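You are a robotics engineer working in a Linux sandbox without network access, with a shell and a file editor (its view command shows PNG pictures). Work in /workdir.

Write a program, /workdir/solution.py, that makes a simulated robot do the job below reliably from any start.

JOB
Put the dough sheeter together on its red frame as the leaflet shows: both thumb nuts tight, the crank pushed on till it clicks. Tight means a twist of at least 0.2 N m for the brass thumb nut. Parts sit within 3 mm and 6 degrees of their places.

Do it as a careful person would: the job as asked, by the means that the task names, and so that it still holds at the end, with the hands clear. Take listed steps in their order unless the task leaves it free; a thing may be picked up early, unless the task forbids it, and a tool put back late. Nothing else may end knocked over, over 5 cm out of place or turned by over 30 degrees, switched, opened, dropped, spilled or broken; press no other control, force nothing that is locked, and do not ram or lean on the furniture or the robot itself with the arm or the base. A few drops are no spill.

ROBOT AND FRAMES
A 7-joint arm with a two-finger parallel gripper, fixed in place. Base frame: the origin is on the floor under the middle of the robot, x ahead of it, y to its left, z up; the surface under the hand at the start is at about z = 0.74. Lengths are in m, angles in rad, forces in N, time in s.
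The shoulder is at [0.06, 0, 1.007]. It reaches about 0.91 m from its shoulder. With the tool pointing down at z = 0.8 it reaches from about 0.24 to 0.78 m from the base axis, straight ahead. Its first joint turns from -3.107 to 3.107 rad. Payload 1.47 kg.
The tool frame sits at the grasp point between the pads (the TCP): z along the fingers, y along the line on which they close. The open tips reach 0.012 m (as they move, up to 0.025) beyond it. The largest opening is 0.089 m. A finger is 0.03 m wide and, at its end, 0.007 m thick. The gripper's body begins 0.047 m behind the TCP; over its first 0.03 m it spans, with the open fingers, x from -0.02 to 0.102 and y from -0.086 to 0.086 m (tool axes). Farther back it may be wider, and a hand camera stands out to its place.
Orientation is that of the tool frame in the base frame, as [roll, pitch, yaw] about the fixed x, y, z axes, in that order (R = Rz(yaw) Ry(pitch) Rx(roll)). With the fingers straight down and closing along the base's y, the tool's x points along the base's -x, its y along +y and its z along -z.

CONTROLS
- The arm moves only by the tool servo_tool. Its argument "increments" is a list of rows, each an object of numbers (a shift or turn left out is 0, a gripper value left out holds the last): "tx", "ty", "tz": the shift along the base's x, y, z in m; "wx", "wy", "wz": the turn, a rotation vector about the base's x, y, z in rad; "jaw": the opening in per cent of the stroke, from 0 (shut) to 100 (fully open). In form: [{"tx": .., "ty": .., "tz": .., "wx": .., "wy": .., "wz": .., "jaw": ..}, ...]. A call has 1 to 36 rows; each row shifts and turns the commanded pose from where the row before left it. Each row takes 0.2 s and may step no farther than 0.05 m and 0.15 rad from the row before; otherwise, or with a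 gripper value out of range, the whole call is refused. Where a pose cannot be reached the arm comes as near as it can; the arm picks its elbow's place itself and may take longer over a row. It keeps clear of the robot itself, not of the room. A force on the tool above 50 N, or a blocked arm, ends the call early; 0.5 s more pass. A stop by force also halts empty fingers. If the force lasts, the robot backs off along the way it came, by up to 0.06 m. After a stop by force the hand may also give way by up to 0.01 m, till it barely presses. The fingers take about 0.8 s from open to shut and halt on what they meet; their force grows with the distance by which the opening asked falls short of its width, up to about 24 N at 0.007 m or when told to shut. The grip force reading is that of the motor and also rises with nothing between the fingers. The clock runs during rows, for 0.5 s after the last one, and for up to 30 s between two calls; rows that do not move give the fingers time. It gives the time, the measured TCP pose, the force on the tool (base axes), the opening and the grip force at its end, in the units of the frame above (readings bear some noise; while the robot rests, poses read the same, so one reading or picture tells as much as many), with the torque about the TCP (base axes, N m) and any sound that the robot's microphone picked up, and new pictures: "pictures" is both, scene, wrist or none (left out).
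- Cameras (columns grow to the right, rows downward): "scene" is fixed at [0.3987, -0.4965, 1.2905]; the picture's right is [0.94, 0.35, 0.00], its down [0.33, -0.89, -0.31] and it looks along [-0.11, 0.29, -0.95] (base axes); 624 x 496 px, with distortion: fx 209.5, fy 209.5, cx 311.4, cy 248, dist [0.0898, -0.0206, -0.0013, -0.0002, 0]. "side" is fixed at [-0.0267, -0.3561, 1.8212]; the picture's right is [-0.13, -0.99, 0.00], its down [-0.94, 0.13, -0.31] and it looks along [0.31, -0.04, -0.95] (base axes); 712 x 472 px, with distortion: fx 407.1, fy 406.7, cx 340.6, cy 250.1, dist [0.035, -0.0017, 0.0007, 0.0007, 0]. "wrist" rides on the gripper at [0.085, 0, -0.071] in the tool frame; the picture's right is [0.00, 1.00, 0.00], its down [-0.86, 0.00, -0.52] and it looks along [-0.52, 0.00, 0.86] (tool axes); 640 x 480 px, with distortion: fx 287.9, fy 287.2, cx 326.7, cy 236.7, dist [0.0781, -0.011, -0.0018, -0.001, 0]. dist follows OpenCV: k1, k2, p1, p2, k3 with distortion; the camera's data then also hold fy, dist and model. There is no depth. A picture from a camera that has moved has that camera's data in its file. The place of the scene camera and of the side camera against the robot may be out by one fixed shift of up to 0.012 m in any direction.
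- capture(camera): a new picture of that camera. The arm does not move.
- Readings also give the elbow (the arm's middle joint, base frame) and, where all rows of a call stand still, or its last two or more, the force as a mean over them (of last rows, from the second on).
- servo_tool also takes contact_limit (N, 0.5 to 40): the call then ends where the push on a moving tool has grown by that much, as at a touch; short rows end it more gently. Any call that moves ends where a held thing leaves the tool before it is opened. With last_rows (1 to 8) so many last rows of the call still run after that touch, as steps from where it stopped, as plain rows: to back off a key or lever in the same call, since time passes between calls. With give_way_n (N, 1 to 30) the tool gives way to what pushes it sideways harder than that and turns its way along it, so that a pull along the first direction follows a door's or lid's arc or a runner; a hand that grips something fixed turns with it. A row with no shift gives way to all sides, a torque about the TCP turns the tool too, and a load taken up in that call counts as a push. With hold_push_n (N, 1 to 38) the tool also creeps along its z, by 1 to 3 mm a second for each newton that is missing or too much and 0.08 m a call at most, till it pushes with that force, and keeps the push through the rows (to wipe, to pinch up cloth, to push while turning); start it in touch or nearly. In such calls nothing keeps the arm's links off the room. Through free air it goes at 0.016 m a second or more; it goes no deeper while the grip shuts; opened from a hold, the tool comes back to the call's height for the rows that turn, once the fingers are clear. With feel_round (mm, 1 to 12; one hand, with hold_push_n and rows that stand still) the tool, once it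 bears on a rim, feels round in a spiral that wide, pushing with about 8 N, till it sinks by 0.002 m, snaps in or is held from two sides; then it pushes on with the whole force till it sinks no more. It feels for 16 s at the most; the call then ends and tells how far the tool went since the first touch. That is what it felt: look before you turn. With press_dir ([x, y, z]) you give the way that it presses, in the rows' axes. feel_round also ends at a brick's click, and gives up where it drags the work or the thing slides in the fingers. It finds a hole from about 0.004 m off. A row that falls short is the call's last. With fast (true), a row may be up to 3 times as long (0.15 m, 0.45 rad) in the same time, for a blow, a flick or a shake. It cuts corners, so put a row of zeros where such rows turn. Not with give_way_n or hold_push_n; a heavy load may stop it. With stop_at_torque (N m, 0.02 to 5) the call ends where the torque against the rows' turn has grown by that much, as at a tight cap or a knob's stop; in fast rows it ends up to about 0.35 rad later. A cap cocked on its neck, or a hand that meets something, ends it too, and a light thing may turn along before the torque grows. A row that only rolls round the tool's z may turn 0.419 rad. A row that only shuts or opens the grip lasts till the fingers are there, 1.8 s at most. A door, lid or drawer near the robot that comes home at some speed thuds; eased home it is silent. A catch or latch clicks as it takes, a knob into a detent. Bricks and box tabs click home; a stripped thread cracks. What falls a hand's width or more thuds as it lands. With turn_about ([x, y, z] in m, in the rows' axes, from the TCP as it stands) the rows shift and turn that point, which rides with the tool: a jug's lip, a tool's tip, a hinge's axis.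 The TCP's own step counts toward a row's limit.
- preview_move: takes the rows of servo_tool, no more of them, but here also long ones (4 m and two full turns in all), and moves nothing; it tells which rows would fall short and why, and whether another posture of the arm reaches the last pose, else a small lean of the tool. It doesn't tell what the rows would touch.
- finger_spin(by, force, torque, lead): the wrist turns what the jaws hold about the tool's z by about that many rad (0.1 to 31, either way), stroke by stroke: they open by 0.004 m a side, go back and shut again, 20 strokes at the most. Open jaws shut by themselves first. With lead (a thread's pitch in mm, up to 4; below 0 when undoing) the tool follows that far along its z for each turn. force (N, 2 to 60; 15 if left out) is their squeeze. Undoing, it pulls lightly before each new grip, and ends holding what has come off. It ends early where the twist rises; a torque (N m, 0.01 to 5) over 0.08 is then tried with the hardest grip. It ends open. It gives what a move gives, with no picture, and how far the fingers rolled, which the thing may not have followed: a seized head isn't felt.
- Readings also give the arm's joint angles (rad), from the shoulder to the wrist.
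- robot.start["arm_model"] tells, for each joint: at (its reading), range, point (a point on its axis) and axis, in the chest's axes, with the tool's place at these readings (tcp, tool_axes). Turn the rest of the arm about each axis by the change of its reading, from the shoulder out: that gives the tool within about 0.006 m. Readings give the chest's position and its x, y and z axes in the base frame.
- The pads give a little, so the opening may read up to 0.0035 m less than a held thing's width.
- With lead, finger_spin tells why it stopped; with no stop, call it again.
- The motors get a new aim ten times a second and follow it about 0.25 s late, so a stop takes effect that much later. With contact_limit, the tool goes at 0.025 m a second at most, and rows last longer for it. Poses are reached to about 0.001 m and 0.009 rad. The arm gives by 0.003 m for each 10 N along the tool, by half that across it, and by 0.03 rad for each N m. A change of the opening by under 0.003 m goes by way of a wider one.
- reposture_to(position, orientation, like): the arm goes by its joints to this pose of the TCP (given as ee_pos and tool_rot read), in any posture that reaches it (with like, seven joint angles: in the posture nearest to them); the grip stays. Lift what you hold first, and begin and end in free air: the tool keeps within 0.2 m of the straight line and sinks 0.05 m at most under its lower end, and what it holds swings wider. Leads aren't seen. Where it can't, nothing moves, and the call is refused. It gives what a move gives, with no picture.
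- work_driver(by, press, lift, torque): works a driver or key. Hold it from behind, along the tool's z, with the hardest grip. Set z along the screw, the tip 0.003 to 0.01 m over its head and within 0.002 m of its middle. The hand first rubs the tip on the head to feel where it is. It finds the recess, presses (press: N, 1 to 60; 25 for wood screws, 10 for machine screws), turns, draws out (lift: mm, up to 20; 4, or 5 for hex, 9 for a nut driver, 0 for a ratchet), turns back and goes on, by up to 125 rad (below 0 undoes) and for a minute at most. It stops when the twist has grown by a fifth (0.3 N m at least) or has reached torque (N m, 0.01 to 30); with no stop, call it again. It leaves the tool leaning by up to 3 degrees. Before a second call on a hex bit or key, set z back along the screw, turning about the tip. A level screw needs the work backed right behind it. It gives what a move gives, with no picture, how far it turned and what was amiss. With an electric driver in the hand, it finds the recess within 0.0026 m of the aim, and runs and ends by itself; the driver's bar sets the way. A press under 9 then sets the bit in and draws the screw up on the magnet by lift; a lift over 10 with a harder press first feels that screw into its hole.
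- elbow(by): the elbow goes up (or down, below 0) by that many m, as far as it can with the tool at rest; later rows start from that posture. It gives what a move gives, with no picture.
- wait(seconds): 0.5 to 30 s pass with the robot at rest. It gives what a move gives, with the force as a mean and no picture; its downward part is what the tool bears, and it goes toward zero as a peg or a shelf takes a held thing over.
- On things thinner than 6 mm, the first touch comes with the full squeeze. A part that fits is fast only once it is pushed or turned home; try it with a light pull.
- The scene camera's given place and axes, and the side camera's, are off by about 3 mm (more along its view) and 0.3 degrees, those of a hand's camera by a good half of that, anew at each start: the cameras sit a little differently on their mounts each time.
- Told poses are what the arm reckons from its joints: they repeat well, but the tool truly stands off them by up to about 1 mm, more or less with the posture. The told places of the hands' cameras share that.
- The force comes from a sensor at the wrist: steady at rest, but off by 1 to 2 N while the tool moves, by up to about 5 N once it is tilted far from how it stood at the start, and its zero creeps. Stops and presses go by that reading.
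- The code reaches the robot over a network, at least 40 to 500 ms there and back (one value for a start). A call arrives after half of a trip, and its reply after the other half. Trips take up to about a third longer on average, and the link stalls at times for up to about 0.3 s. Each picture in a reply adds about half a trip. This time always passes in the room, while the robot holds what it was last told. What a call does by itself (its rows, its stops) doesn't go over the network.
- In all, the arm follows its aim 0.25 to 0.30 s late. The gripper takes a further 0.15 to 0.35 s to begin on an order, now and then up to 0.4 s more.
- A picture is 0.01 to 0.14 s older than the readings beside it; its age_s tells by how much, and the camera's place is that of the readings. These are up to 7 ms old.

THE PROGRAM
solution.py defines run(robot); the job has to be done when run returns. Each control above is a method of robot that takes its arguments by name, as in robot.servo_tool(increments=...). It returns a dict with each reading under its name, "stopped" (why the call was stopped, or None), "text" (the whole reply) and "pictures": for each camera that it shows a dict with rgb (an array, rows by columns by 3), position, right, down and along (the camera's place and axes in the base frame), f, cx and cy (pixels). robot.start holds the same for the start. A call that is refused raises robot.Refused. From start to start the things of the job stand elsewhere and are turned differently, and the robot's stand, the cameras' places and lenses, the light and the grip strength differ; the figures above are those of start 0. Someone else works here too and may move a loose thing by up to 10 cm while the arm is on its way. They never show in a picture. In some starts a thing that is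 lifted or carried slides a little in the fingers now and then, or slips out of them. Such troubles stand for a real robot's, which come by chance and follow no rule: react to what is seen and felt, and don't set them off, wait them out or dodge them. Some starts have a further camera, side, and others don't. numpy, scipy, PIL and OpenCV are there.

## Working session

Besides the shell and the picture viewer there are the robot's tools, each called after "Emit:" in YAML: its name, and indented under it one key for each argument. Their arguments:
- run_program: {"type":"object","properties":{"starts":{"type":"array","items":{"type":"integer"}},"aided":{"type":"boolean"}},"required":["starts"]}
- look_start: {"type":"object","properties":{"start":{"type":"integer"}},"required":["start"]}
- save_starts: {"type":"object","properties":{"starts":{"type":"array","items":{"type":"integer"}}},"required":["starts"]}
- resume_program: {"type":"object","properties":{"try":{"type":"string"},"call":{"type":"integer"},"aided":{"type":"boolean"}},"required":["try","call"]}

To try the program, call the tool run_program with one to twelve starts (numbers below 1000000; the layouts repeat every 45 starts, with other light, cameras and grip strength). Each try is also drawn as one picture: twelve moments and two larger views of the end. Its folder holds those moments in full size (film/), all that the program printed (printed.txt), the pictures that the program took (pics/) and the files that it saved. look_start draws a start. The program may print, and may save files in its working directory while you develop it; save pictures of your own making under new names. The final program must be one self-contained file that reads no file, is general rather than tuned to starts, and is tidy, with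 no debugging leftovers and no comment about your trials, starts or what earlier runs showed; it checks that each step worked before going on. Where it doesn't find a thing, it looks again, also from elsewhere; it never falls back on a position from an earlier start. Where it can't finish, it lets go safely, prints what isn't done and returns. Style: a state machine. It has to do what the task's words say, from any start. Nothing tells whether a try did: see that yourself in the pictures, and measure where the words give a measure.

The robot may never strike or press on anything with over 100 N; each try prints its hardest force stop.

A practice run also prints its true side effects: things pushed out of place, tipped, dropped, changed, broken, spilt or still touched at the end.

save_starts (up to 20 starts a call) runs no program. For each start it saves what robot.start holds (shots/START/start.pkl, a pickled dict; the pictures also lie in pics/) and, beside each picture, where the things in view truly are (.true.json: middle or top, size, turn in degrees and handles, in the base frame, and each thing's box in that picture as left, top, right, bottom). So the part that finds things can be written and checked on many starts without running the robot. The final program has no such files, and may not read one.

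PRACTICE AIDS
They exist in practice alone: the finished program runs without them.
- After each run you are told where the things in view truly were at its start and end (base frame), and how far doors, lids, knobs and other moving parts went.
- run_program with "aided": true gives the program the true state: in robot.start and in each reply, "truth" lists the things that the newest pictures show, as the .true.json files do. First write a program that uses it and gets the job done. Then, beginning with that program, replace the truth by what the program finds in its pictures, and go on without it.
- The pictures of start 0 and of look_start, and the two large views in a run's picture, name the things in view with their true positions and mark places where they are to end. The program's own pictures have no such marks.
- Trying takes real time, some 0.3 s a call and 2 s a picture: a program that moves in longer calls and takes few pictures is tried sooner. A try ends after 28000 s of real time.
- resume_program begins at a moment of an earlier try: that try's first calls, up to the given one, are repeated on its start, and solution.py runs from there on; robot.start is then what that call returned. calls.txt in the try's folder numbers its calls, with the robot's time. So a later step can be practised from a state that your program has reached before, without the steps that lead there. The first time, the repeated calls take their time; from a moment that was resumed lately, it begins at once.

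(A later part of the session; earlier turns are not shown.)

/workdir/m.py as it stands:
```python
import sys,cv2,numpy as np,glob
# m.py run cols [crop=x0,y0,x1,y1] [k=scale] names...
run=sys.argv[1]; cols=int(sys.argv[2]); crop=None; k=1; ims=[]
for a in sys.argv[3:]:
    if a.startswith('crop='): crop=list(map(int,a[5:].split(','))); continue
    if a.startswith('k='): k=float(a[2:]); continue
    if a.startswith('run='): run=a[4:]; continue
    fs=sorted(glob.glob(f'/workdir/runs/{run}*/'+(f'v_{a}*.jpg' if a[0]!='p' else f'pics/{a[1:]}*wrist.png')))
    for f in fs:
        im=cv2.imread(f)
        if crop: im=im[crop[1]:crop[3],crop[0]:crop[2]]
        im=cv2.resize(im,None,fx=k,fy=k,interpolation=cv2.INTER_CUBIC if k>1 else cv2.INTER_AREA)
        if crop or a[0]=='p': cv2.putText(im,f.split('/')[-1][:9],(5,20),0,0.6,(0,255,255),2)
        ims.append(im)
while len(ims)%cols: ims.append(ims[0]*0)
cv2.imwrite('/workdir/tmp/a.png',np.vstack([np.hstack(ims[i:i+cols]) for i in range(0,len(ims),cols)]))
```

```bash
cd /workdir; sed -i 's/cur+=.*l\[:160\]/cur+=" "+re.sub(r" cpu\\d+ MB\\d+","",l)[:110]/' lg.py; python3 lg.py '033_start4' | grep "feed table" ; grep -n "feed table" runs/033_start4/log.txt | head -30; ls runs/033_start4 | grep "^v_" | tr '\n' ' '
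```

```text
 plan 0.9 g0.1 p0.7/0 p0.2/0 feed table: L0.47 H0.47 H0.42 H0.5 leant[-1.2,-1.6,5.7] lower[-2.2,-1.4,5.8] !! feed table, lean_in: it did not reach its seat == recover feed table H0.35 H0.36 H0.5 leant[-0.1,-0.6,3.2] lower[-1.5,-0.5,3.2] C0.51/0.53,7.4mm,66
 plan 1.0 g0.1 p0.8/0 p0.2/0 feed table: L-0.22 !! feed table, approach: it is not where it was == recover feed table == find feed table
 plan 1.0 g0.1 p0.8/0 p0.2/0 feed table: L0.6 H0.57 H0.6 H0.67 leant[1.0,-0.0,2.4] lower[0.4,-0.3,-0.7] C0.58/0.59,1.0mm,2
396:== approach feed table cpu187 MB494
401:== grasp feed table cpu188 MB494
406:== carry feed table cpu188 MB494
409:== align feed table cpu189 MB494
418:== lean_in feed table cpu190 MB494
423:!! feed table, lean_in: it did not reach its seat
424:== recover feed table cpu190 MB494
427:== carry feed table cpu190 MB494
431:== align feed table cpu191 MB494
440:== lean_in feed table cpu192 MB494
445:== release feed table cpu192 MB494
450:== check feed table cpu192 MB494
454:== tick_off feed table cpu193 MB494
455:== choose feed table cpu193 MB494
457:== approach feed table cpu193 MB494
461:!! feed table, approach: it is not where it was
463:== recover feed table cpu194 MB494
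465:== find feed table cpu194 MB494
469:== choose feed table cpu197 MB494
471:== approach feed table cpu197 MB494
476:== grasp feed table cpu198 MB494
481:== carry feed table cpu198 MB494
484:== align feed table cpu199 MB494
493:== lean_in feed table cpu200 MB494
498:== release feed table cpu200 MB494
503:== check feed table cpu200 MB494
507:== tick_off feed table cpu201 MB494
508:== choose feed table cpu201 MB494
v_003_survey.jpg v_005_survey.jpg v_007_survey.jpg v_009_survey.jpg v_011_survey.jpg v_013_survey.jpg v_015_survey.jpg v_017_survey.jpg v_019_survey.jpg v_021_survey.jpg v_023_survey.jpg v_025_survey.jpg v_026_survey.jpg v_029_survey.jpg v_031_approach.jpg v_035_carry.jpg v_039_align.jpg v_046_carry.jpg v_048_align.jpg v_055_check.jpg v_057_approach.jpg v_061_carry.jpg v_063_align.jpg v_070_check.jpg v_072_approach.jpg v_076_carry.jpg v_078_align.jpg v_085_check.jpg v_088_approach.jpg v_092_carry.jpg v_094_align.jpg v_101_check.jpg v_103_approach.jpg v_107_carry.jpg v_109_align.jpg v_116_check.jpg v_118_approach.jpg v_122_carry.jpg v_124_align.jpg v_131_check.jpg v_133_approach.jpg v_137_carry.jpg v_139_align.jpg v_146_check.jpg v_148_approach.jpg v_152_carry.jpg v_154_align.jpg v_161_check.jpg v_163_approach.jpg v_167_carry.jpg v_169_align.jpg v_176_check.jpg v_178_approach.jpg v_182_carry.jpg v_184_align.jpg v_190_carry.jpg v_192_align.jpg v_200_check.jpg v_202_approach.jpg v_204_find.jpg v_205_find.jpg v_206_find.jpg v_208_approach.jpg v_212_carry.jpg v_214_align.jpg v_222_check.jpg v_223_review.jpg v_224_review.jpg v_225_review.jpg v_227_approach.jpg v_231_carry.jpg v_233_align.jpg v_240_check.jpg v_242_approach.jpg v_246_carry.jpg v_248_align.jpg v_258_check.jpg v_260_approach.jpg v_262_approach.jpg v_266_carry.jpg v_268_align.jpg v_278_check.jpg v_280_approach.jpg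 v_284_carry.jpg v_285_set_down.jpg v_292_approach.jpg v_296_carry.jpg v_299_align.jpg 
```

```bash
cd /workdir; sed -n 396,455p runs/033_start4/log.txt | sed 's/q357 \[[^]]*\] el [0-9.]*//; s/  */ /g' | cut -c1-230; python3 m.py 033_start4 3 184 192 200 223 224 225
```

```text
== approach feed table cpu187 MB494
 #177 t512.0 servo16 [452.4 333.2 882. ] F [ 0. 0.2 -0.6] M [-0.03 -0.01 0.02] w18.7 
 #178 t513.0 servo2 [452.8 333. 881.9] F [-0.1 0.4 -0.3] M [-0.07 -0.03 0.01] w18.7 PIC 
 look 0.47 [ 0.2 0.65 -0.18 -0.12 0.65 -0.81]
 plan 0.9 grasp 0.1 pick 0.7 tilt 0 open 19 place 0.2 tilt 0
== grasp feed table cpu188 MB494
 #179 t514.7 servo1 [450.9 333.9 862.2] F [ 0.1 1.2 -0.2] M [-0.17 0. 0.01] w18.7 
 #180 t516.5 servo6 {'contact_limit': 8} [451.9 333.2 832.8] F [ 0.1 0.3 -0.1] M [-0.04 0.01 0.01] w18.7 
 #181 t517.9 servo1 [451.8 333.2 832.8] F [-0.1 0.3 -0.1] M [-0.06 -0.01 0.04] w2.9 
 #182 t519.9 servo7 [451.6 332.4 873.2] F [-0.1 0.4 -1.7] M [-0.15 -0.05 0.01] w2.9 PIC 
== carry feed table cpu188 MB494
 held 0.47 [-0.75 0.71 1.51 -3.93 9.43 3.96] [0.46 0.37 0.47 0.4 0.43]
 #183 t524.4 servo18 [ 533. -79.9 1002.7] F [-0.2 0.3 -1.7] M [-0.05 0.05 0.02] w2.9 PIC 
== align feed table cpu189 MB494
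 held 0.42 [ 0.03 -0.86 2.76 -4.98 30.26 6.56] [0.15 0.42 0.42 0.21]
 frame 0.47 174.18 [-0.35 0.17 0.03 0. -0. 0.16]
 miss [ -0.18 1.91 153.44 31.67 -3.68 -3.44]
 #184 t531.8 servo30 {'contact_limit': 8} [533.6 -83. 860.5] F [-0.3 0.9 -0.8] M [-0.13 -0.01 0.03] w3.2 PIC 
 held 0.5 [-0.83 -0.01 5.24 -3.86 34.56 4.53] [0.06 0.02 0.5 0.5 0.34]
 frame 0.46 164.28 [-0.02 0.09 -0.06 0.03 0.02 -0.07]
 miss [-0.93 3.43 6.14 38.15 -2.48 1.77]
 #185 t533.6 servo3 {'contact_limit': 8} [532.2 -83.5 865.5] F [ 0.1 0.5 -1.7] M [-0.1 0.09 0.01] w3.2 
== lean_in feed table cpu190 MB494
 #186 t538.9 servo23 {'contact_limit': 8} [533.2 -82.5 859.3] F [0.1 2.1 3.3] M [-0.01 0.01 0.02] w3.2 
 leant [-1.2 -1.6 5.72 -8.95 3.74 -2.72]
 #187 t540.5 servo9 {'contact_limit': 6, 'give_way_n': 3.0} [534. -82.7 859.3] F [0. 1. 0.7] M [-0.06 0.1 0.01] w3.2 stopped in row 6: TOUCH
 lower [-2.21 -1.41 5.85 -8.98 5.73 -2.88]
!! feed table, lean_in: it did not reach its seat
== recover feed table cpu190 MB494
 #188 t541.5 servo2 [534.3 -82.3 868.4] F [-0.2 0.8 -1.9] M [-0.14 0.05 0.01] w3.2 
 #189 t543.2 servo5 [533.7 -82.4 930.3] F [ 0. 0.8 -1.6] M [-0.14 0.08 0. ] w3.2 
== carry feed table cpu190 MB494
 #190 t544.0 servo1 [533.7 -82.4 929.9] F [ 0. 0.5 -1.8] M [-0.09 0.08 0.01] w3.2 PIC 
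 held 0.35 [ -1.23 -0.32 3.17 -10.07 -18.45 11.69] [0.26 0.23 0.35 0.31 0.29]
 #191 t546.1 servo4 [ 532.5 -84.2 1014.2] F [-0.3 0.5 -1.6] M [-0.09 0.03 0. ] w3.2 PIC 
== align feed table cpu191 MB494
 held 0.36 [-0.3 -0.15 -0.28 -6.57 0.02 1.28] [0.36 0.28 0.32 0.25 0.28]
 frame 0.42 181.71 [-0.18 -0. 0.03 0.02 0.01 0.06]
 miss [ -0.09 -0.52 157.04 0.6 -6.54 3.24]
 #192 t553.8 servo31 {'contact_limit': 8} [531.8 -84.7 866.5] F [ 0.3 0.6 -1.3] M [-0.11 0.12 0.02] w3.2 PIC 
 held 0.5 [-0.13 0.11 -0.14 -3.72 -0.02 4.32] [0.5 0.44 0.45 0.42 0.38]
 frame 0.45 174.5 [ 0.06 0.1 0.02 -0.01 -0. -0.15]
 miss [ 0.51 0.46 9.47 0.43 -6.5 -9.93]
 #193 t555.8 servo2 {'contact_limit': 8} [531.7 -84.8 868.6] F [ 0.2 0.1 -1.6] M [-0.04 0.11 0.01] w3.2 
== lean_in feed table cpu192 MB494
 #194 t561.1 servo23 {'contact_limit': 8} [532. -85. 859.8] F [ 0.7 0.9 -0.4] M [-0.05 0.15 0.09] w3.2 
 leant [-0.12 -0.62 3.17 -1.73 -0.57 7.74]
 #195 t562.8 servo7 {'contact_limit': 6, 'give_way_n': 3.0} [532.5 -85.4 859.3] F [-0.5 0.2 0.4] M [-0.06 0.07 0.03] w3.2 stopped in row 6: TOUCH
 lower [-1.5 -0.49 3.24 -7.01 7.24 3.27]
== release feed table cpu192 MB494
 #196 t564.0 servo3 {'give_way_n': 2} [532.8 -85.4 859.6] F [-0.3 0.5 -0.3] M [-0.1 0.12 0.02] w3.2 
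 #197 t565.3 servo1 [532.7 -85.4 859.6] F [0.1 0.5 0. ] M [-0.08 -0.01 0.01] w16.7 
 #198 t567.1 servo6 [532.7 -85.2 899.4] F [ 0.4 0.3 -0.4] M [-0.04 0.04 0.01] w16.7 
 #199 t568.1 servo2 [532.8 -85.3 930.2] F [-0.1 0.4 -0.5] M [-0.06 -0.02 0. ] w16.7 
== check feed table cpu192 MB494
 #200 t568.9 servo1 [532.9 -85.3 930. ] F [-0.1 0.4 -0.3] M [-0.06 -0.03 0.01] w16.7 PIC 
 frame 0.46 183.91 [-0.16 -0.19 -0.02 0.09 0.02 0.08]
 check [0.51 0.53] [ 3.54 3.95 5.21 19.64 -51.41 35.64] 320.22
== tick_off feed table cpu193 MB494
== choose feed table cpu193 MB494
```

View /workdir/tmp/a.png

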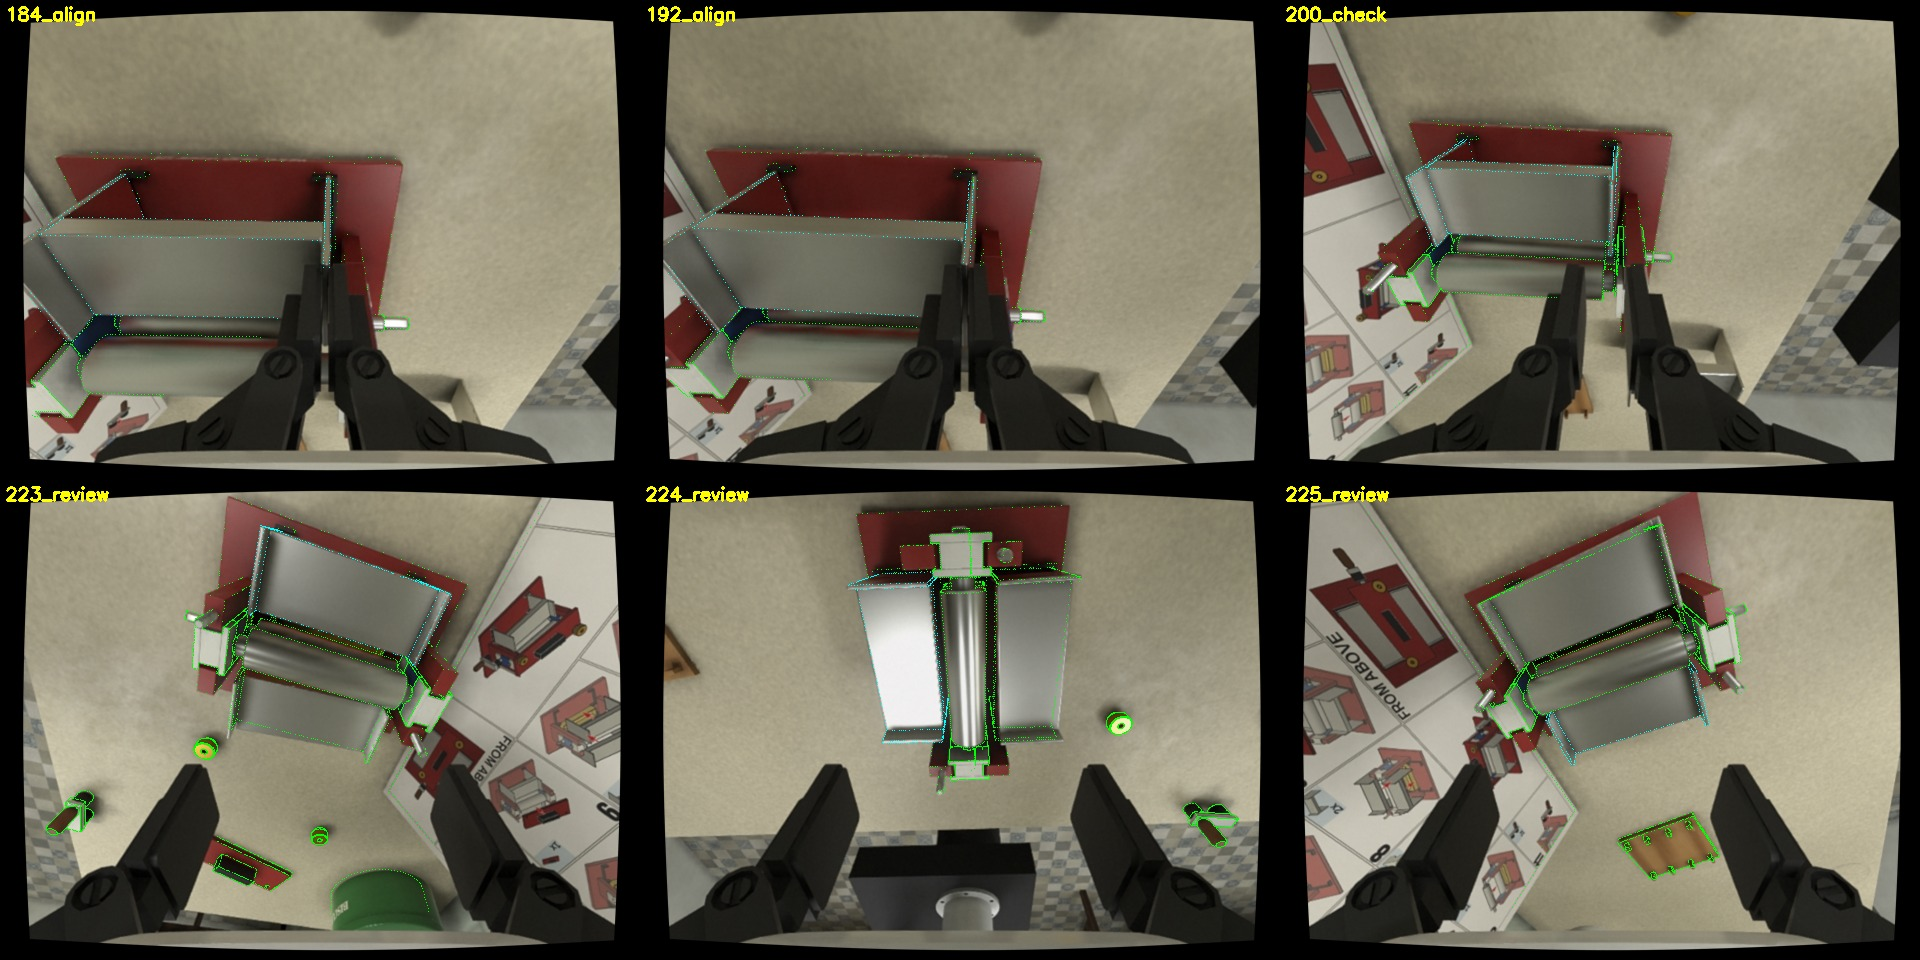

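```bash
cd /workdir; python3 lg.py '033_start7' | cut -c1-520; python3 lg.py '033_start6' | cut -c1-900
```

```text
##### 033_start7
 cam [0.88 0.22 -0.18 -0.77 0.69 -1.12] frame50 leafl53 tin30 topbr61 crumb54 blueb42 blueb40 thumb65 thumb42 s
  sides [9.08 inf]
 plan 3.9 g1.3 p1.6/0 p1.0/0 crumb tray: L0.59 !! crumb tray, grasp: stopped in row 6: the force on the tool changed by as much as was asked; the commanded p == recover crumb tray
 plan 3.9 g1.3 p1.6/0 p1.0/0 crumb tray: L-0.18 !! crumb tray, approach: it is not where it was == recover crumb tray == find crumb tray
 plan 4.1 g1.3 p1.8/0 p1.0/0 crumb tray: L0.56 H0.45 H0.45 H0.44 lower[0.1,0.0,0.5] C0.63/0.64,1.2mm,17
 plan 2.3 g1.3 p0.2/10 p0.8/10 white block: L0.57 H0.47 H0.49 H0.59 lower[-0.5,-1.2,-0.4] C0.34/0.34,3.8mm,11
 plan 3.8 g1.3 p1.1/30 p1.4/30 white block: L0.44 H0.45 H0.49 H0.48 lower[0.3,0.8,0.7] C0.46/0.44,4.8mm,59
 plan 1.0 g0.0 p0.4/0 p0.7/12 long drive roller: L0.46 H0.51 H0.48 H0.51 lower[-0.2,-0.3,1.0] C0.42/0.42,1.0mm,8
 plan 0.7 g0.4 p0.1/10 p0.3/10 blue block: L0.56 H0.54 H0.52 H0.52 lower[-0.2,0.9,-0.4] C0.47/0.48,1.2mm,27
 plan 1.0 g0.6 p0.2/0 p0.1/0 blue block: L0.58 H0.54 H0.55 H0.54 lower[0.2,-0.3,-0.8] C0.41/0.4,0.9mm,16
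 plan 0.1 g0.0 p0.1/0 p0.0/0 short roller: L0.37 H0.46 H0.46 H0.51 lower[0.4,0.1,1.5] C0.47/0.46,0.7mm,36
 plan 2.4 g1.3 p0.4/20 p0.8/20 white block: L0.5 H0.46 H0.43 H0.46 lower[-0.2,1.2,0.6] C0.52/0.53,0.2mm,19
 plan 2.5 g1.3 p0.4/20 p0.8/20 white block: L0.5 H0.44 H0.37 H0.36 lower[-0.1,-0.2,-0.3] C0.45/0.45,0.6mm,27
 plan 1.0 g0.1 p0.7/0 p0.2/0 feed table: L0.57 H0.59 H0.46 H0.54 leant[0.3,-0.3,2.5] lower[-0.1,-0.3,-0.8] C0.5/0.51,1.4mm,8
 plan 1.1 g0.1 p0.9/0 p0.1/0 feed table: L0.52 H0.58 !! feed table, carry: stopped in row 8: the held thing left the tool == recover feed table == find feed table
 plan 1.7 g0.1 p0.9/0 p0.7/0 feed table: L0.54 H0.58 H0.45 H0.47 leant[0.6,0.8,3.6] lower[0.1,0.8,-0.1] C0.52/0.53,1.3mm,13
 plan 1.7 g0.1 p0.9/0 p0.7/0
 plan 0.3 g0.0 p0.3/0 p0.0/0 top bridge: L0.43 H0.54 H0.51 H0.39 lower[0.5,-0.4,0.9] C0.54/0.54,0.8mm,6
 plan 0.2 g0.0 p0.1/10 p0.1/10 thumb nut: L0.58 H0.41 H0.37 H0.29 lower[-0.4,0.0,6.0] spun[0.1,-1.2,3.9] spun[1.0,-0.9,2.5] spun[0.1,-0.5,1.6] C0.48/0.51,2.6mm,80
 plan 1.0 g0.0 p0.7/10 p0.3/10 thumb nut: L0.58 thumb nut: L0.6 H0.43 #267heard: thud  !! thumb nut, carry: stopped in row 17: the held thing left the tool == recover thumb nut #268heard: thud == find thumb nut == find thumb nut == find thumb nut == find thumb nut == find thumb nut == find thumb nut !! the thumb nut is nowhere to be seen == finish thumb nut !! not done: 1 x thumb nut, 1 x crank !! left: [(thumb nut, 1), (crank, 1)]
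##### 033_start6
 cam [-0.12 -0.48 -1.88 -3.38 5.87 -0.08] frame49 leafl49 tin30 topbr63 crumb54 blueb49 blueb41 thumb60 thumb36
  sides [inf 8.95]
 plan 2.7 g1.3 p0.8/0 p0.7/0 crumb tray: L0.51 H0.4 H0.43 H0.34 lower[1.3,0.4,5.7] felt[-1.9,0.8,0.5] felt[-1.9,0.8,0.5] C0.61/0.62,1.7mm,13
 plan 1.8 g1.0 p0.2/0 p0.7/0 white block: L0.52 H0.39 H0.44 H0.46 lower[-0.2,0.2,0.3] C0.38/0.38,3.6mm,7
 plan 3.3 g1.0 p1.1/10 p1.3/10 white block: L0.51 H0.52 H0.47 H0.47 lower[0.1,1.5,64.7] felt[-0.4,1.8,-0.9] felt[-0.4,1.9,-0.9] C0.45/0.43,3.2mm,11
 plan 0.7 g0.0 p0.0/0 p0.7/12 long drive roller: L0.41 H0.43 H0.5 H0.43 lower[-0.3,0.2,0.4] C0.38/0.47,2.3mm,24
 plan 0.8 g0.4 p0.1/10 p0.3/10 blue block: L0.54 H0.45 H0.42 H0.45 lower[-0.6,-0.7,0.9] C0.39/0.39,1.1mm,28
 plan 0.8 g0.4 p0.1/10 p0.3/10 blue block: L0.57 !! blue block, grasp: the fingers did not close on the part == recover blue block
 plan 0.8 g0.4 p0.1/10 p0.3/10 blue block: L-0.36 !! blue block, approach: it is not where it was == recover blue block == find blue block
 plan 0.8 g0.4 p0.1/10 p0.3/10 blue block: L0.56 H0.41 H0.38 H0.4 lower[0.6,-0.9,0.7] C0.39/0.39,1.2mm,31
 plan 0.0 g0.0 p0.0/0 p0.0/0 short roller: L0.33 H0.42 H0.22 H0.23 lower[-0.3,-0.3,-0.6] C0.38/0.48,4.4mm,70 C0.34/0.49,4.9mm,97 !! short roller, check: it does not sit in its seat == recover short roller
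 plan 0.0 g0.0 p0.0/6 p0.0/0 short roller: L0.49 H0.47 H0.48 H0.53 lower[0.5,0.5,0.5] C0.45/0.45,0.6mm,8
 plan 2.4 g1.3 p0.4/20 p0.8/20 white block: L0.48 H0.52 H0.39 H0.39 lower[0.3,1.4,-18.0] felt[-0.1,6.1,-5.1] felt[-0.1,6.1,-5.5] !! white block, insert: it did not reach its seat == recover white block H0.43 H0.37 H0.46 lower[-0.3,1.4,-17.6] felt[0.2,6.4,-4.6] felt[0.2,6.4,-4.9] !! white block, insert: it did not reach its seat == recover white block H0.4 == set_down white block H0.46
 plan 2.4 g1.3 p0.4/20 p0.8/20 white block: L0.54 H0.41 H0.35 H0.4 lower[0.6,0.6,-17.9] felt[0.2,5.4,-4.3] felt[0.2,5.3,-4.7] !! white block, insert: it did not reach its seat == recover white block H0.32 H0.28 H0.42 lower[0.1,2.3,-13.3] felt[0.3,6.0,-5.2] felt[0.3,6.0,-5.2] !! white block, insert: it did not reach its seat == recover white block H0.25 == set_down white block H0.4
 plan 6.1 g1.0 p1.8/40 p3.4/50 white block: L0.08 !! white block, approach: it is not where it was == recover white block == find white block
 plan 6.3 g1.0 p2.0/40 p3.4/50 white block: L0.42 H0.46 H0.45 H0.47 lower[-0.6,1.4,0.4] C0.62/0.6,3.4mm,30
 plan 2.5 g1.3 p0.4/20 p0.8/20 white block: L0.47 H0.52 H0.35 H0.37 lower[-0.3,1.0,-17.8] felt[-0.1,5.7,-5.2] felt[-0.0,5.7,-5.5] !! white block, insert: it did not reach its seat == recover white block H0.39 H0.31 H0.38 lower[0.2,1.4,-17.6] felt[-0.4,5.8,-4.8] felt[-0.3,5.8,-5.0] C0.39/0.4,0.9mm,18
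 plan 0.9 g0.1 p0.7/0 p0.1/0 feed table: L0.49 H0.5 H0.59 H0.62 leant[0.3,-0.5,2.3] lower[0.5,-0.6,-0.2] C0.53/0.54,0.4mm,7
 plan 1.0 g0.1 p0.7/0 p0.2/0 feed table: L0.55 H0.58 H0.36 H0.5 leant[0.4,0.4,2.9] lower[-1.1,-0.8,0.1] C0.44/0.47,1.7mm,19
 plan 1.0 g0.1 p0.7/0 p0.2/0
 plan 0.1 g0.0 p0.1/0 p0.0/0 top bridge: L0.44 H0.49 H0.4 H0.36 lower[0.1,0.3,0.1] C0.51/0.51,0.9mm,6
 plan 0.0 g0.0 p0.0/0 p0.0/0 thumb nut: L0.65 H0.52 H0.48 H0.51 lower[0.1,-0.2,6.9] spun[0.8,0.9,5.0] spun[0.8,1.1,4.0] spun[0.5,1.1,4.5] C0.55/0.56,1.1mm,14
 plan 4.0 g0.3 p2.2/30 p1.4/30 thumb nut: L0.62 thumb nut: L0.62 H0.51 H0.46 H0.4 lower[0.3,-0.1,6.1] spun[0.1,1.2,4.5] spun[0.1,0.5,2.4] spun[0.1,0.9,0.4] C0.5/0.51,0.8mm,26
 plan 9.6 g0.0 p0.1/10 p9.5/10 crank: L0.57 H0.44 == set_down crank H0.45
 plan 9.5 g0.0 p2.9/40 p6.5/50 crank: L0.39 H0.27 !! crank, carry: the arm finds no way to fold == recover crank H0.48 !! crank, carry: the arm finds no way to fold == recover crank H0.56 == set_down crank H0.48
 plan 9.5 g0.0 p2.9/40 p6.5/50 crank: L0.5 H0.57 !! crank, carry: the arm finds no way to fold == recover crank H0.48 H0.28 #440heard: snap lower[1.0,-0.1,-2.6]
 plan 9.5 g0.0 p2.9/40 p6.5/50 == finish crank !! the sheeter is put together !! left: [(crank, 0)]
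```

```bash
cd /workdir; python3 lg.py 033_start7 260-272 | cut -c1-250; python3 lg.py 033_start7 195-206 | cut -c1-250;  python3 lg.py 033_start10 | cut -c1-500; python3 lg.py 033_start6 405-441 | cut -c1-220
```

```text
##### 033_start7
 #260 t920.2 servo2 [588.1 -528.6 817.2] F [0.4 0. -1.2] M [-0.04 0.04 -0.02] w42.1  PIC 
 look 0.58 [0.15 0.17 -0.01 -0.01 -0.01 155.24]
 plan 0.9 grasp 0.0 pick 0.6 tilt 10 open 42 place 0.3 tilt 10
== approach thumb nut cpu210 MB490
 #261 t923.2 servo5 [589.3 -526.9 817.7] F [0.5 -0.2 -1.7] M [-0.04 0.06 -0.02] w42.1  
 #262 t924.3 servo2 [588.3 -527.6 816.2] F [0.5 -0.1 -1.4] M [-0.03 0.05 -0.03] w41.7  PIC 
 look 0.6 [0.46 -0.21 -0.01 -0.02 0. 10.97]
 plan 0.9 grasp 0.0 pick 0.6 tilt 10 open 42 place 0.3 tilt 10
== grasp thumb nut cpu211 MB490
 #263 t926.3 servo1 [589.2 -527.5 796.4] F [0.1 0.2 -1.8] M [-0.08 0. -0.02] w42.1  
 #264 t928.2 servo6 {cl: 8} [589.6 -527.2 768.3] F [0.6 0.1 -1.1] M [-0.06 0.08 -0.02] w41.7  
 #265 t930.0 servo1 [589.5 -527.4 768.5] F [0.3 0.1 -1.1] M [-0.09 0.07 -0.02] w25.7  
 #266 t932.1 servo7 [589.6 -527.3 808.3] F [0.5 0.1 -1.9] M [-0.06 0.06 -0.03] w25.7  PIC 
== carry thumb nut cpu211 MB490
 held 0.43 [-0.25 -0.22 -0.23 0.22 0.01 0.02] [0.43 0.36 0.37 0.37 0.35]
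 #267 t936.6 servo20 [549.4 -63.3 970.8] F [0.5 3.6 -0.4] M [-0.44 -0.03 -0.04] w0.0  PIC heard: thud | stopped in row 17: the held thing left the tool
!! thumb nut, carry: stopped in row 17: the held thing left the tool
== recover thumb nut cpu212 MB490
 #268 t938.2 servo1 [549.1 -68. 969.8] F [0.3 -0.1 -1.1] M [-0.01 0.04 -0.01] w33.9  heard: thud
 #269 t939.0 servo1 [549.1 -68. 969.9] F [0.4 0. -1. ] M [-0.02 0.06 -0.02] w33.9  
== find thumb nut cpu212 MB490
 #270 t943.0 servo12 [550.9 -65.4 929.5] F [0.5 0.3 -0.4] M [-0.05 0.07 -0.02] w88.9  PIC 
 #271 t947.2 servo17 [550.4 -64.9 929.6] F [0.3 0.2 -0.8] M [-0.04 0.04 0.01] w88.9 q357 [-0.08 0.01 -0. ] el 1.29 PIC 
 #272 t951.4 servo17 [550.2 -65. 929.5] F [0.7 0.3 -0.6] M [-0.05 0.11 -0.01] w88.9 q357 [0.02 -0. -1.9 ] el 1.29 PIC 
 fallen 0.28 [0.59 -0.05 0.76 1.57 -0.04 -0.04]
== find thumb nut cpu412 MB490
##### 033_start7
 #195 t567.6 servo10 [373.9 27.7 882.1] F [0.4 0.6 -0.7] M [-0.1 0.05 0. ] w19.1  
 #196 t568.7 servo2 [372.4 28. 882.2] F [0.4 0.4 -1. ] M [-0.06 0.06 0. ] w19.1  PIC 
 look 0.52 [0.17 -0.19 -0.15 -0.37 0.45 -10.66]
 plan 1.1 grasp 0.1 pick 0.9 tilt 0 open 19 place 0.1 tilt 0
== grasp feed table cpu170 MB490
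 #197 t570.9 servo1 [372.9 28.6 862.7] F [0. 0.2 -0.2] M [-0.05 0.01 0. ] w19.1  
 #198 t572.8 servo6 {cl: 8} [372.9 27.3 832.9] F [0.1 0.5 -0.7] M [-0.09 0.03 0. ] w19.1  
 #199 t574.3 servo1 [372.9 27.3 832.8] F [0.1 0.1 -0.9] M [-0.08 0.03 0.01] w2.7  
 #200 t576.4 servo7 [373.1 27.8 872.5] F [-0.4 0.4 -2.4] M [-0.16 -0.09 -0.01] w2.7  PIC 
== carry feed table cpu170 MB490
 held 0.58 [0.15 -1.14 0.17 -9.62 1.18 4.3 ] [0.58 0.5 0.5 0.47 0.28]
 #201 t578.9 servo12 [460.9 27.7 1023.4] F [1. -0.7 -3.8] M [0.09 0.14 0. ] w0.0  PIC stopped in row 8: the held thing left the tool
!! feed table, carry: stopped in row 8: the held thing left the tool
== recover feed table cpu171 MB490
 #202 t580.3 servo1 [460.5 27.7 1025.3] F [-0.1 0.5 -0.9] M [-0.09 -0.02 -0.02] w10.9  
 #203 t581.2 servo1 [460.5 27.7 1025.3] F [-0.2 0.5 -1. ] M [-0.09 -0.02 -0.02] w10.9  
== find feed table cpu171 MB490
 #204 t585.5 servo13 [411.4 70.3 928.9] F [0. 0.3 -0.3] M [-0.05 0. 0. ] w88.9  PIC 
 #205 t589.7 servo17 [412.7 70.6 930.5] F [0.2 0.3 -0.8] M [-0.05 0.04 0.01] w88.9  PIC 
 #206 t593.9 servo17 [412.3 70.5 930.5] F [-0.2 0.5 -0.9] M [-0.07 -0.04 0. ] w88.9  PIC 
 fallen 0.61 [0.37 -0.02 0.74 -0. -0. 1.51]
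== choose feed table cpu191 MB490
 plan 1.7 grasp 0.1 pick 0.9 tilt 0 open 19 place 0.7 tilt 0
== approach feed table cpu192 MB490
##### 033_start10
 cam [1.8 1.16 -1.02 -2.38 -0.62 -1. ] frame54 leafl60 tin26 topbr61 crumb51 blueb50 blueb46 thumb69 thumb69 sh
  sides [5.43 6.78]
 plan 3.1 g1.3 p1.0/0 p0.8/0 crumb tray: L0.6 H0.43 H0.39 H0.43 lower[0.2,0.9,4.9] felt[-2.2,-0.3,-1.4] felt[-2.1,0.0,-1.4] C0.58/0.59,3.5mm,38
 plan 1.5 g0.4 p0.0/0 p1.1/0 white block: L0.51 H0.48 H0.52 H0.54 lower[-0.6,-0.5,0.1] C0.43/0.42,1.0mm,16
 plan 2.8 g0.7 p0.9/0 p1.3/0 white block: L0.58 H0.52 H0.54 H0.57 lower[0.1,0.1,-0.8] C0.38/0.37,0.7mm,12
 plan 0.9 g0.0 p0.0/0 p0.8/12 long drive roller: L0.43 H0.53 H0.09 !! long drive roller, align: it does not show in the fingers == recover long drive roller H0.07 !! long drive roller, carry: it does not show in the fingers == recover long drive roller H0.09 !! long drive roller, carry: it does not show in the fingers == recover long drive roller H0.09 !! long drive roller, carry: it does not show in the fingers == recover long drive roller H0.09 !! long drive roller, carry: it does not show in 
##### 033_start6
 #405 t1571.1 servo22 [243.4 378. 1069.4] F [0. -1.1 -1.3] M [0.19 0.07 0. ] w22.1  
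 swing 1.0 [0.66 -0.22 0.4 1.96 0.09 1.39 -0.08] [-178.06 1.56 -122.45 1296.39 90.19 2744.53]
 #406 t1577.2 servo25 [327.1 -323.3 1068.9] F [0.1 -0.8 -0.9] M [0.16 0.08 0. ] w22.1  
 swing -1.0 [-0.23 -0.24 -0.57 1.96 -0.14 1.39 0.13] [-177.16 1.57 -122.75 1296.05 65.56 2746.7 ]
 #407 t1583.9 servo29 [123.7 414.9 1069.5] F [0.4 -0.7 -0.7] M [0.13 0.11 -0.01] w22.1  
 swing 1.3 [0.79 -0.24 0.55 1.96 0.13 1.4 -0.11] [-177.93 1.27 -122.76 1302.05 87.45 2745.87]
 #408 t1591.6 servo32 [219.8 -388.5 1069.7] F [0.1 -0.7 -0.9] M [0.14 0.06 -0.02] w22.1  
 #409 t1592.6 elbow0 {by: 0.3} [220.1 -388.4 1069.5] F [0.1 -0.8 -1. ] M [0.15 0.07 -0.01] w22.1  out of reach, approached as far as the arm can: row 1
 swing -1.3 [-0.38 -0.27 -0.7 1.96 -0.18 1.4 0.15] [-178.09 1.84 -122.56 1290.71 82.3 2741.13]
!! crank, carry: the arm finds no way to fold
== recover crank cpu264 MB494
 #410 t1593.8 servo1 [220.1 -388.4 1069.5] F [0.2 -1. -1.1] M [0.17 0.09 -0.01] w22.1  
 #411 t1594.7 servo1 [220.1 -388.4 1069.5] F [0. -0.8 -0.8] M [0.14 0.05 -0.01] w22.1  
== carry crank cpu264 MB494
 #412 t1595.6 servo1 [220.1 -388.4 1069.5] F [0.1 -0.9 -0.9] M [0.18 0.08 -0.01] w22.1  PIC 
 held 0.56 [0.09 0.07 0.07 -0.25 -0.15 -0.96] [0.56 0.49 0.49 0.45 0.5 ]
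 #413 t1600.0 servo15 [394. -338.1 803.8] F [-0.1 -0.9 -1. ] M [0.14 0.07 -0.05] w22.1  PIC 
 #414 t1601.3 elbow0 {by: 0.3} [394. -338.4 804.3] F [0. -0.6 -0.9] M [0.12 0.08 -0.04] w22.1  out of reach, approached as far as the arm can: row 1
== set_down crank cpu264 MB494
 #415 t1602.3 servo1 [393.8 -338.4 804. ] F [-0.2 -0.6 -1.1] M [0.1 0.07 -0.03] w22.1  PIC 
 held 0.48 [0.49 -1.17 -1.22 -1.2 -6.22 -2.73] [0.46 0.48 0.02 0.02 0.25]
 #416 t1605.8 servo16 {cl: 3} [392.4 -337.6 774.4] F [0.2 -0.7 0.1] M [0.14 0.11 -0.07] w22.1  stopped in row 12: TOUCH
== release crank cpu265 MB494
 #417 t1607.2 servo3 {give_way_n: 2} [392.3 -337.6 774.4] F [-0.1 -1. 0. ] M [0.16 0.07 -0.06] w22.1  
 #418 t1608.5 servo1 [392.3 -337.5 774.4] F [0.2 -0.9 0.1] M [0.16 0.1 -0.07] w36.0  
 #419 t1610.5 servo6 [392. -337.3 813.8] F [0.1 -0.8 -0.5] M [0.11 0.13 -0.07] w36.0  
 #420 t1612.5 servo6 [392. -337. 930.8] F [0.1 -0.9 -0.3] M [0.13 0.11 -0.07] w36.0  
== choose crank cpu265 MB494
 plan 9.5 grasp 0.0 pick 2.9 tilt 40 open 38 place 6.5 tilt 50
== approach crank cpu265 MB494
 #421 t1614.6 servo4 [391.1 -339. 862.1] F [0. -0.4 -0.4] M [0.07 0.12 -0.03] w38.3  
 #422 t1615.7 servo2 [391.7 -338.2 862.2] F [0.1 -0.6 -0.3] M [0.11 0.1 -0.05] w38.3  PIC 
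 look 0.5 [0.23 0.36 -0.01 -0.09 -0.06 2.93]
 plan 9.5 grasp 0.0 pick 2.9 tilt 40 open 38 place 6.5 tilt 50
== grasp crank cpu265 MB494
 #423 t1617.3 servo1 [391.5 -338.9 842. ] F [0.2 -0.6 -0.2] M [0.1 0.12 -0.05] w38.3  
 #424 t1620.8 servo14 {cl: 8} [391.4 -339.7 775.4] F [0. -0.9 -0.2] M [0.15 0.1 -0.06] w38.3  
 #425 t1622.5 servo1 [391.5 -339.7 775.5] F [0.3 -0.7 -0.2] M [0.11 0.15 -0.07] w22.1  
 #426 t1624.6 servo7 [391.3 -339. 814.7] F [-0.1 -0.8 -0.8] M [0.15 0.07 -0.05] w22.1  PIC 
== carry crank cpu265 MB494
 held 0.57 [-0.35 -0.1 -0.34 0.59 0.03 -3.31] [0.57 0.51 0.48 0.5 0.49]
 #427 t1631.4 servo28 [345.2 307.8 1070.5] F [-0.1 -0.6 -1. ] M [0.11 0.04 0. ] w22.1  
 swing 0.7 [0.46 -0.21 0.32 1.96 0.07 1.39 -0.06] [-179.55 2.75 -126.8 1275.9 79.43 2745.95]
 #428 t1636.0 servo18 [412.9 -228.9 1070.5] F [-0.1 -1.1 -1.1] M [0.19 0.04 -0.01] w22.1  
 swing -0.7 [-0.2 -0.22 -0.34 1.96 -0.07 1.38 0.07] [-180.16 3.21 -126.08 1268.54 76.84 2748.56]
 #429 t1641.4 servo22 [241.3 378.4 1070.5] F [0.1 -0.7 -0.9] M [0.12 0.07 -0.02] w22.1 q357 [0.48 0.11 -0.1 ] el 1.3 
 swing 1.0 [0.58 -0.23 0.48 1.95 0.11 1.4 -0.1 ] [-179.53 2.97 -126.83 1283.19 87.13 2742.52]
 #430 t1647.5 servo25 [329. -322.8 1070.4] F [0.2 -0.8 -0.9] M [0.14 0.09 -0.01] w22.1  
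 swing -1.0 [-0.35 -0.23 -0.46 1.96 -0.11 1.39 0.09] [-179.84 2.86 -126.31 1266.18 80.93 2740.06]
 #431 t1654.5 servo29 [121.6 415.9 1070.9] F [0. -0.7 -1. ] M [0.11 0.06 -0.02] w22.1  
 swing 1.3 [0.69 -0.26 0.64 1.95 0.15 1.4 -0.13] [-180.4 2.99 -126.41 1279.01 73. 2746.15]
 #432 t1661.8 servo32 [221.4 -388.6 1071. ] F [0.3 -0.9 -1.3] M [0.16 0.11 -0.01] w22.1  
 swing -1.3 [-0.51 -0.24 -0.58 1.95 -0.14 1.4 0.12] [-180.73 2.47 -126.18 1276.81 73.46 2735.23]
!! crank, carry: the arm finds no way to fold
== recover crank cpu266 MB494
 #433 t1663.0 servo1 [221.8 -388.4 1071. ] F [0.4 -0.9 -1.1] M [0.16 0.12 -0.02] w22.1  
 #434 t1664.0 servo1 [221.8 -388.4 1071. ] F [0.4 -0.4 -0.8] M [0.08 0.13 -0.01] w22.1  
== carry crank cpu266 MB494
 #435 t1664.9 servo1 [221.8 -388.4 1071. ] F [0.3 -0.9 -0.8] M [0.16 0.11 -0.01] w22.1  PIC 
 held 0.48 [0.21 0.77 0.19 -0.69 -0.17 2.54] [0.48 0.36 0.42 0.33 0.26]
 #436 t1671.1 servo25 [345.3 308.5 1070.5] F [0. -0.8 -1. ] M [0.15 0.08 -0.01] w22.1  
 #437 t1676.0 repos0 [332.7 293. 852.4] F [0. -0.6 -1. ] M [0.05 0.04 0.07] w22.1  
 swing 0.7 [0.82 -0.18 -0.01 2.71 -2.81 0.27 -0.25] [-0.35 -0.04 -0.53 -1.93 2.57 0.82]
 #438 t1682.4 servo28 [408. 43. 796.6] F [0.4 -0.9 -0.9] M [0.07 0.1 0.11] w22.1  PIC 
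== align crank cpu266 MB494
 held 0.28 [0.24 -0.74 0.23 -0.95 0.1 1.08] [0.28 0.26 0.11 0.21 0.19 0.24 0.09 0.19 0.16]
 frame 0.52 113.99 [-0.08 -0.14 -0.08 0.05 0.05 -0.09]
 miss [0.31 0.3 30.77 -2.09 3.28 -0.02]
 #439 t1686.2 servo3 {cl: 8} [418.2 43.4 797.2] F [0. -0.9 -1.1] M [0.08 0.04 0.11] w22.1  
== push_on crank cpu269 MB494
 #440 t1691.7 servo23 {cl: 5, give_way_n: 8.0} [441.3 43.4 796.1] F [-3. -0.2 -2.1] M [0.08 -0.09 0.23] w22.1  heard: snap
 lower [0.96 -0.13 -2.57 -1.81 -3.71 1.94]
== release crank cpu269 MB494
 #441 t1693.0 servo3 {give_way_n: 2} [441.3 43.4 796.1] F [-3.1 -0.1 -1.9] M [0.08 -0.07 0.21] w22.1  
```

```bash
cd /workdir; ls runs/033_start10 | grep ^v_ | tail -12 | tr '\n' ' '; python3 lg.py 033_start10 82-92 | cut -c1-250; python3 m.py 033_start10 3 084 088 089 092
```

```text
v_071_align.jpg v_078_check.jpg v_080_approach.jpg v_084_carry.jpg v_085_align.jpg v_088_carry.jpg v_091_carry.jpg v_094_carry.jpg v_097_carry.jpg v_100_carry.jpg v_103_carry.jpg v_106_carry.jpg ##### 033_start10
 #82 t240.4 servo8 {cl: 8} [625.4 320.4 776.6] F [0.4 0. 0.5] M [0.01 0.05 0.01] w45.6  
 #83 t242.1 servo1 [625.8 321. 776.4] F [-0.6 -0.1 0.8] M [0.01 0.08 0.01] w29.6  
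 #84 t244.1 servo7 [626. 320.5 816.5] F [0.9 -0.2 -3.4] M [0.05 0.14 0. ] w29.6  PIC 
== carry long drive roller cpu97 MB477
 held 0.53 [0.07 0.82 0.04 -0.03 -0.01 3.71] [0.53 0.46 0.24 0.46 0.23]
 #85 t250.6 servo27 [677.9 -14.4 956.8] F [0.9 -0.4 -2.8] M [0.06 0.09 0. ] w29.6  PIC 
== align long drive roller cpu97 MB477
 held 0.09 [-0.02 -1.2 -0.03 -0.45 -0.36 7.57] [0.09 0.03 -0.03 -0.05 -0.07 0.01 -0.15 -0.15 -0.15]
!! long drive roller, align: it does not show in the fingers
== recover long drive roller cpu104 MB512
 #86 t258.5 servo1 [677.9 -14.3 956.9] F [0.7 -0.4 -2.5] M [0.06 0.04 0. ] w29.6  
 #87 t259.3 servo1 [677.9 -14.3 956.9] F [0.6 -0.4 -2.6] M [0.07 0.03 0. ] w29.6  
== carry long drive roller cpu104 MB512
 #88 t260.2 servo1 [677.9 -14.3 956.9] F [0.7 -0.3 -2.7] M [0.05 0.06 0. ] w29.6  PIC 
 held 0.07 [-0.11 -1.15 -0.1 -0.37 -0.06 7.45] [0.07 0.01 -0. 0.05 -0.09 -0.01 -0.17 -0.14 -0.14]
!! long drive roller, carry: it does not show in the fingers
== recover long drive roller cpu110 MB512
 #89 t266.5 servo1 [677.9 -14.3 956.9] F [0.6 -0.2 -2.7] M [0.04 0.04 0.01] w29.6  
 #90 t267.3 servo1 [677.9 -14.3 956.9] F [0.6 -0.4 -2.7] M [0.07 0.04 0. ] w29.6  
== carry long drive roller cpu110 MB512
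 #91 t268.1 servo1 [677.9 -14.3 956.9] F [0.7 -0.4 -2.6] M [0.07 0.05 -0.01] w29.6  PIC 
 held 0.09 [3.9 -1.01 -4.73 -0.33 52.82 6.03] [0.09 0.03 0.02 0.09 -0.08 0.01 -0.17 -0.11 -0.13]
!! long drive roller, carry: it does not show in the fingers
== recover long drive roller cpu116 MB512
 #92 t275.5 servo1 [677.9 -14.3 956.9] F [0.6 -0.5 -2.6] M [0.08 0.04 0. ] w29.6  
```

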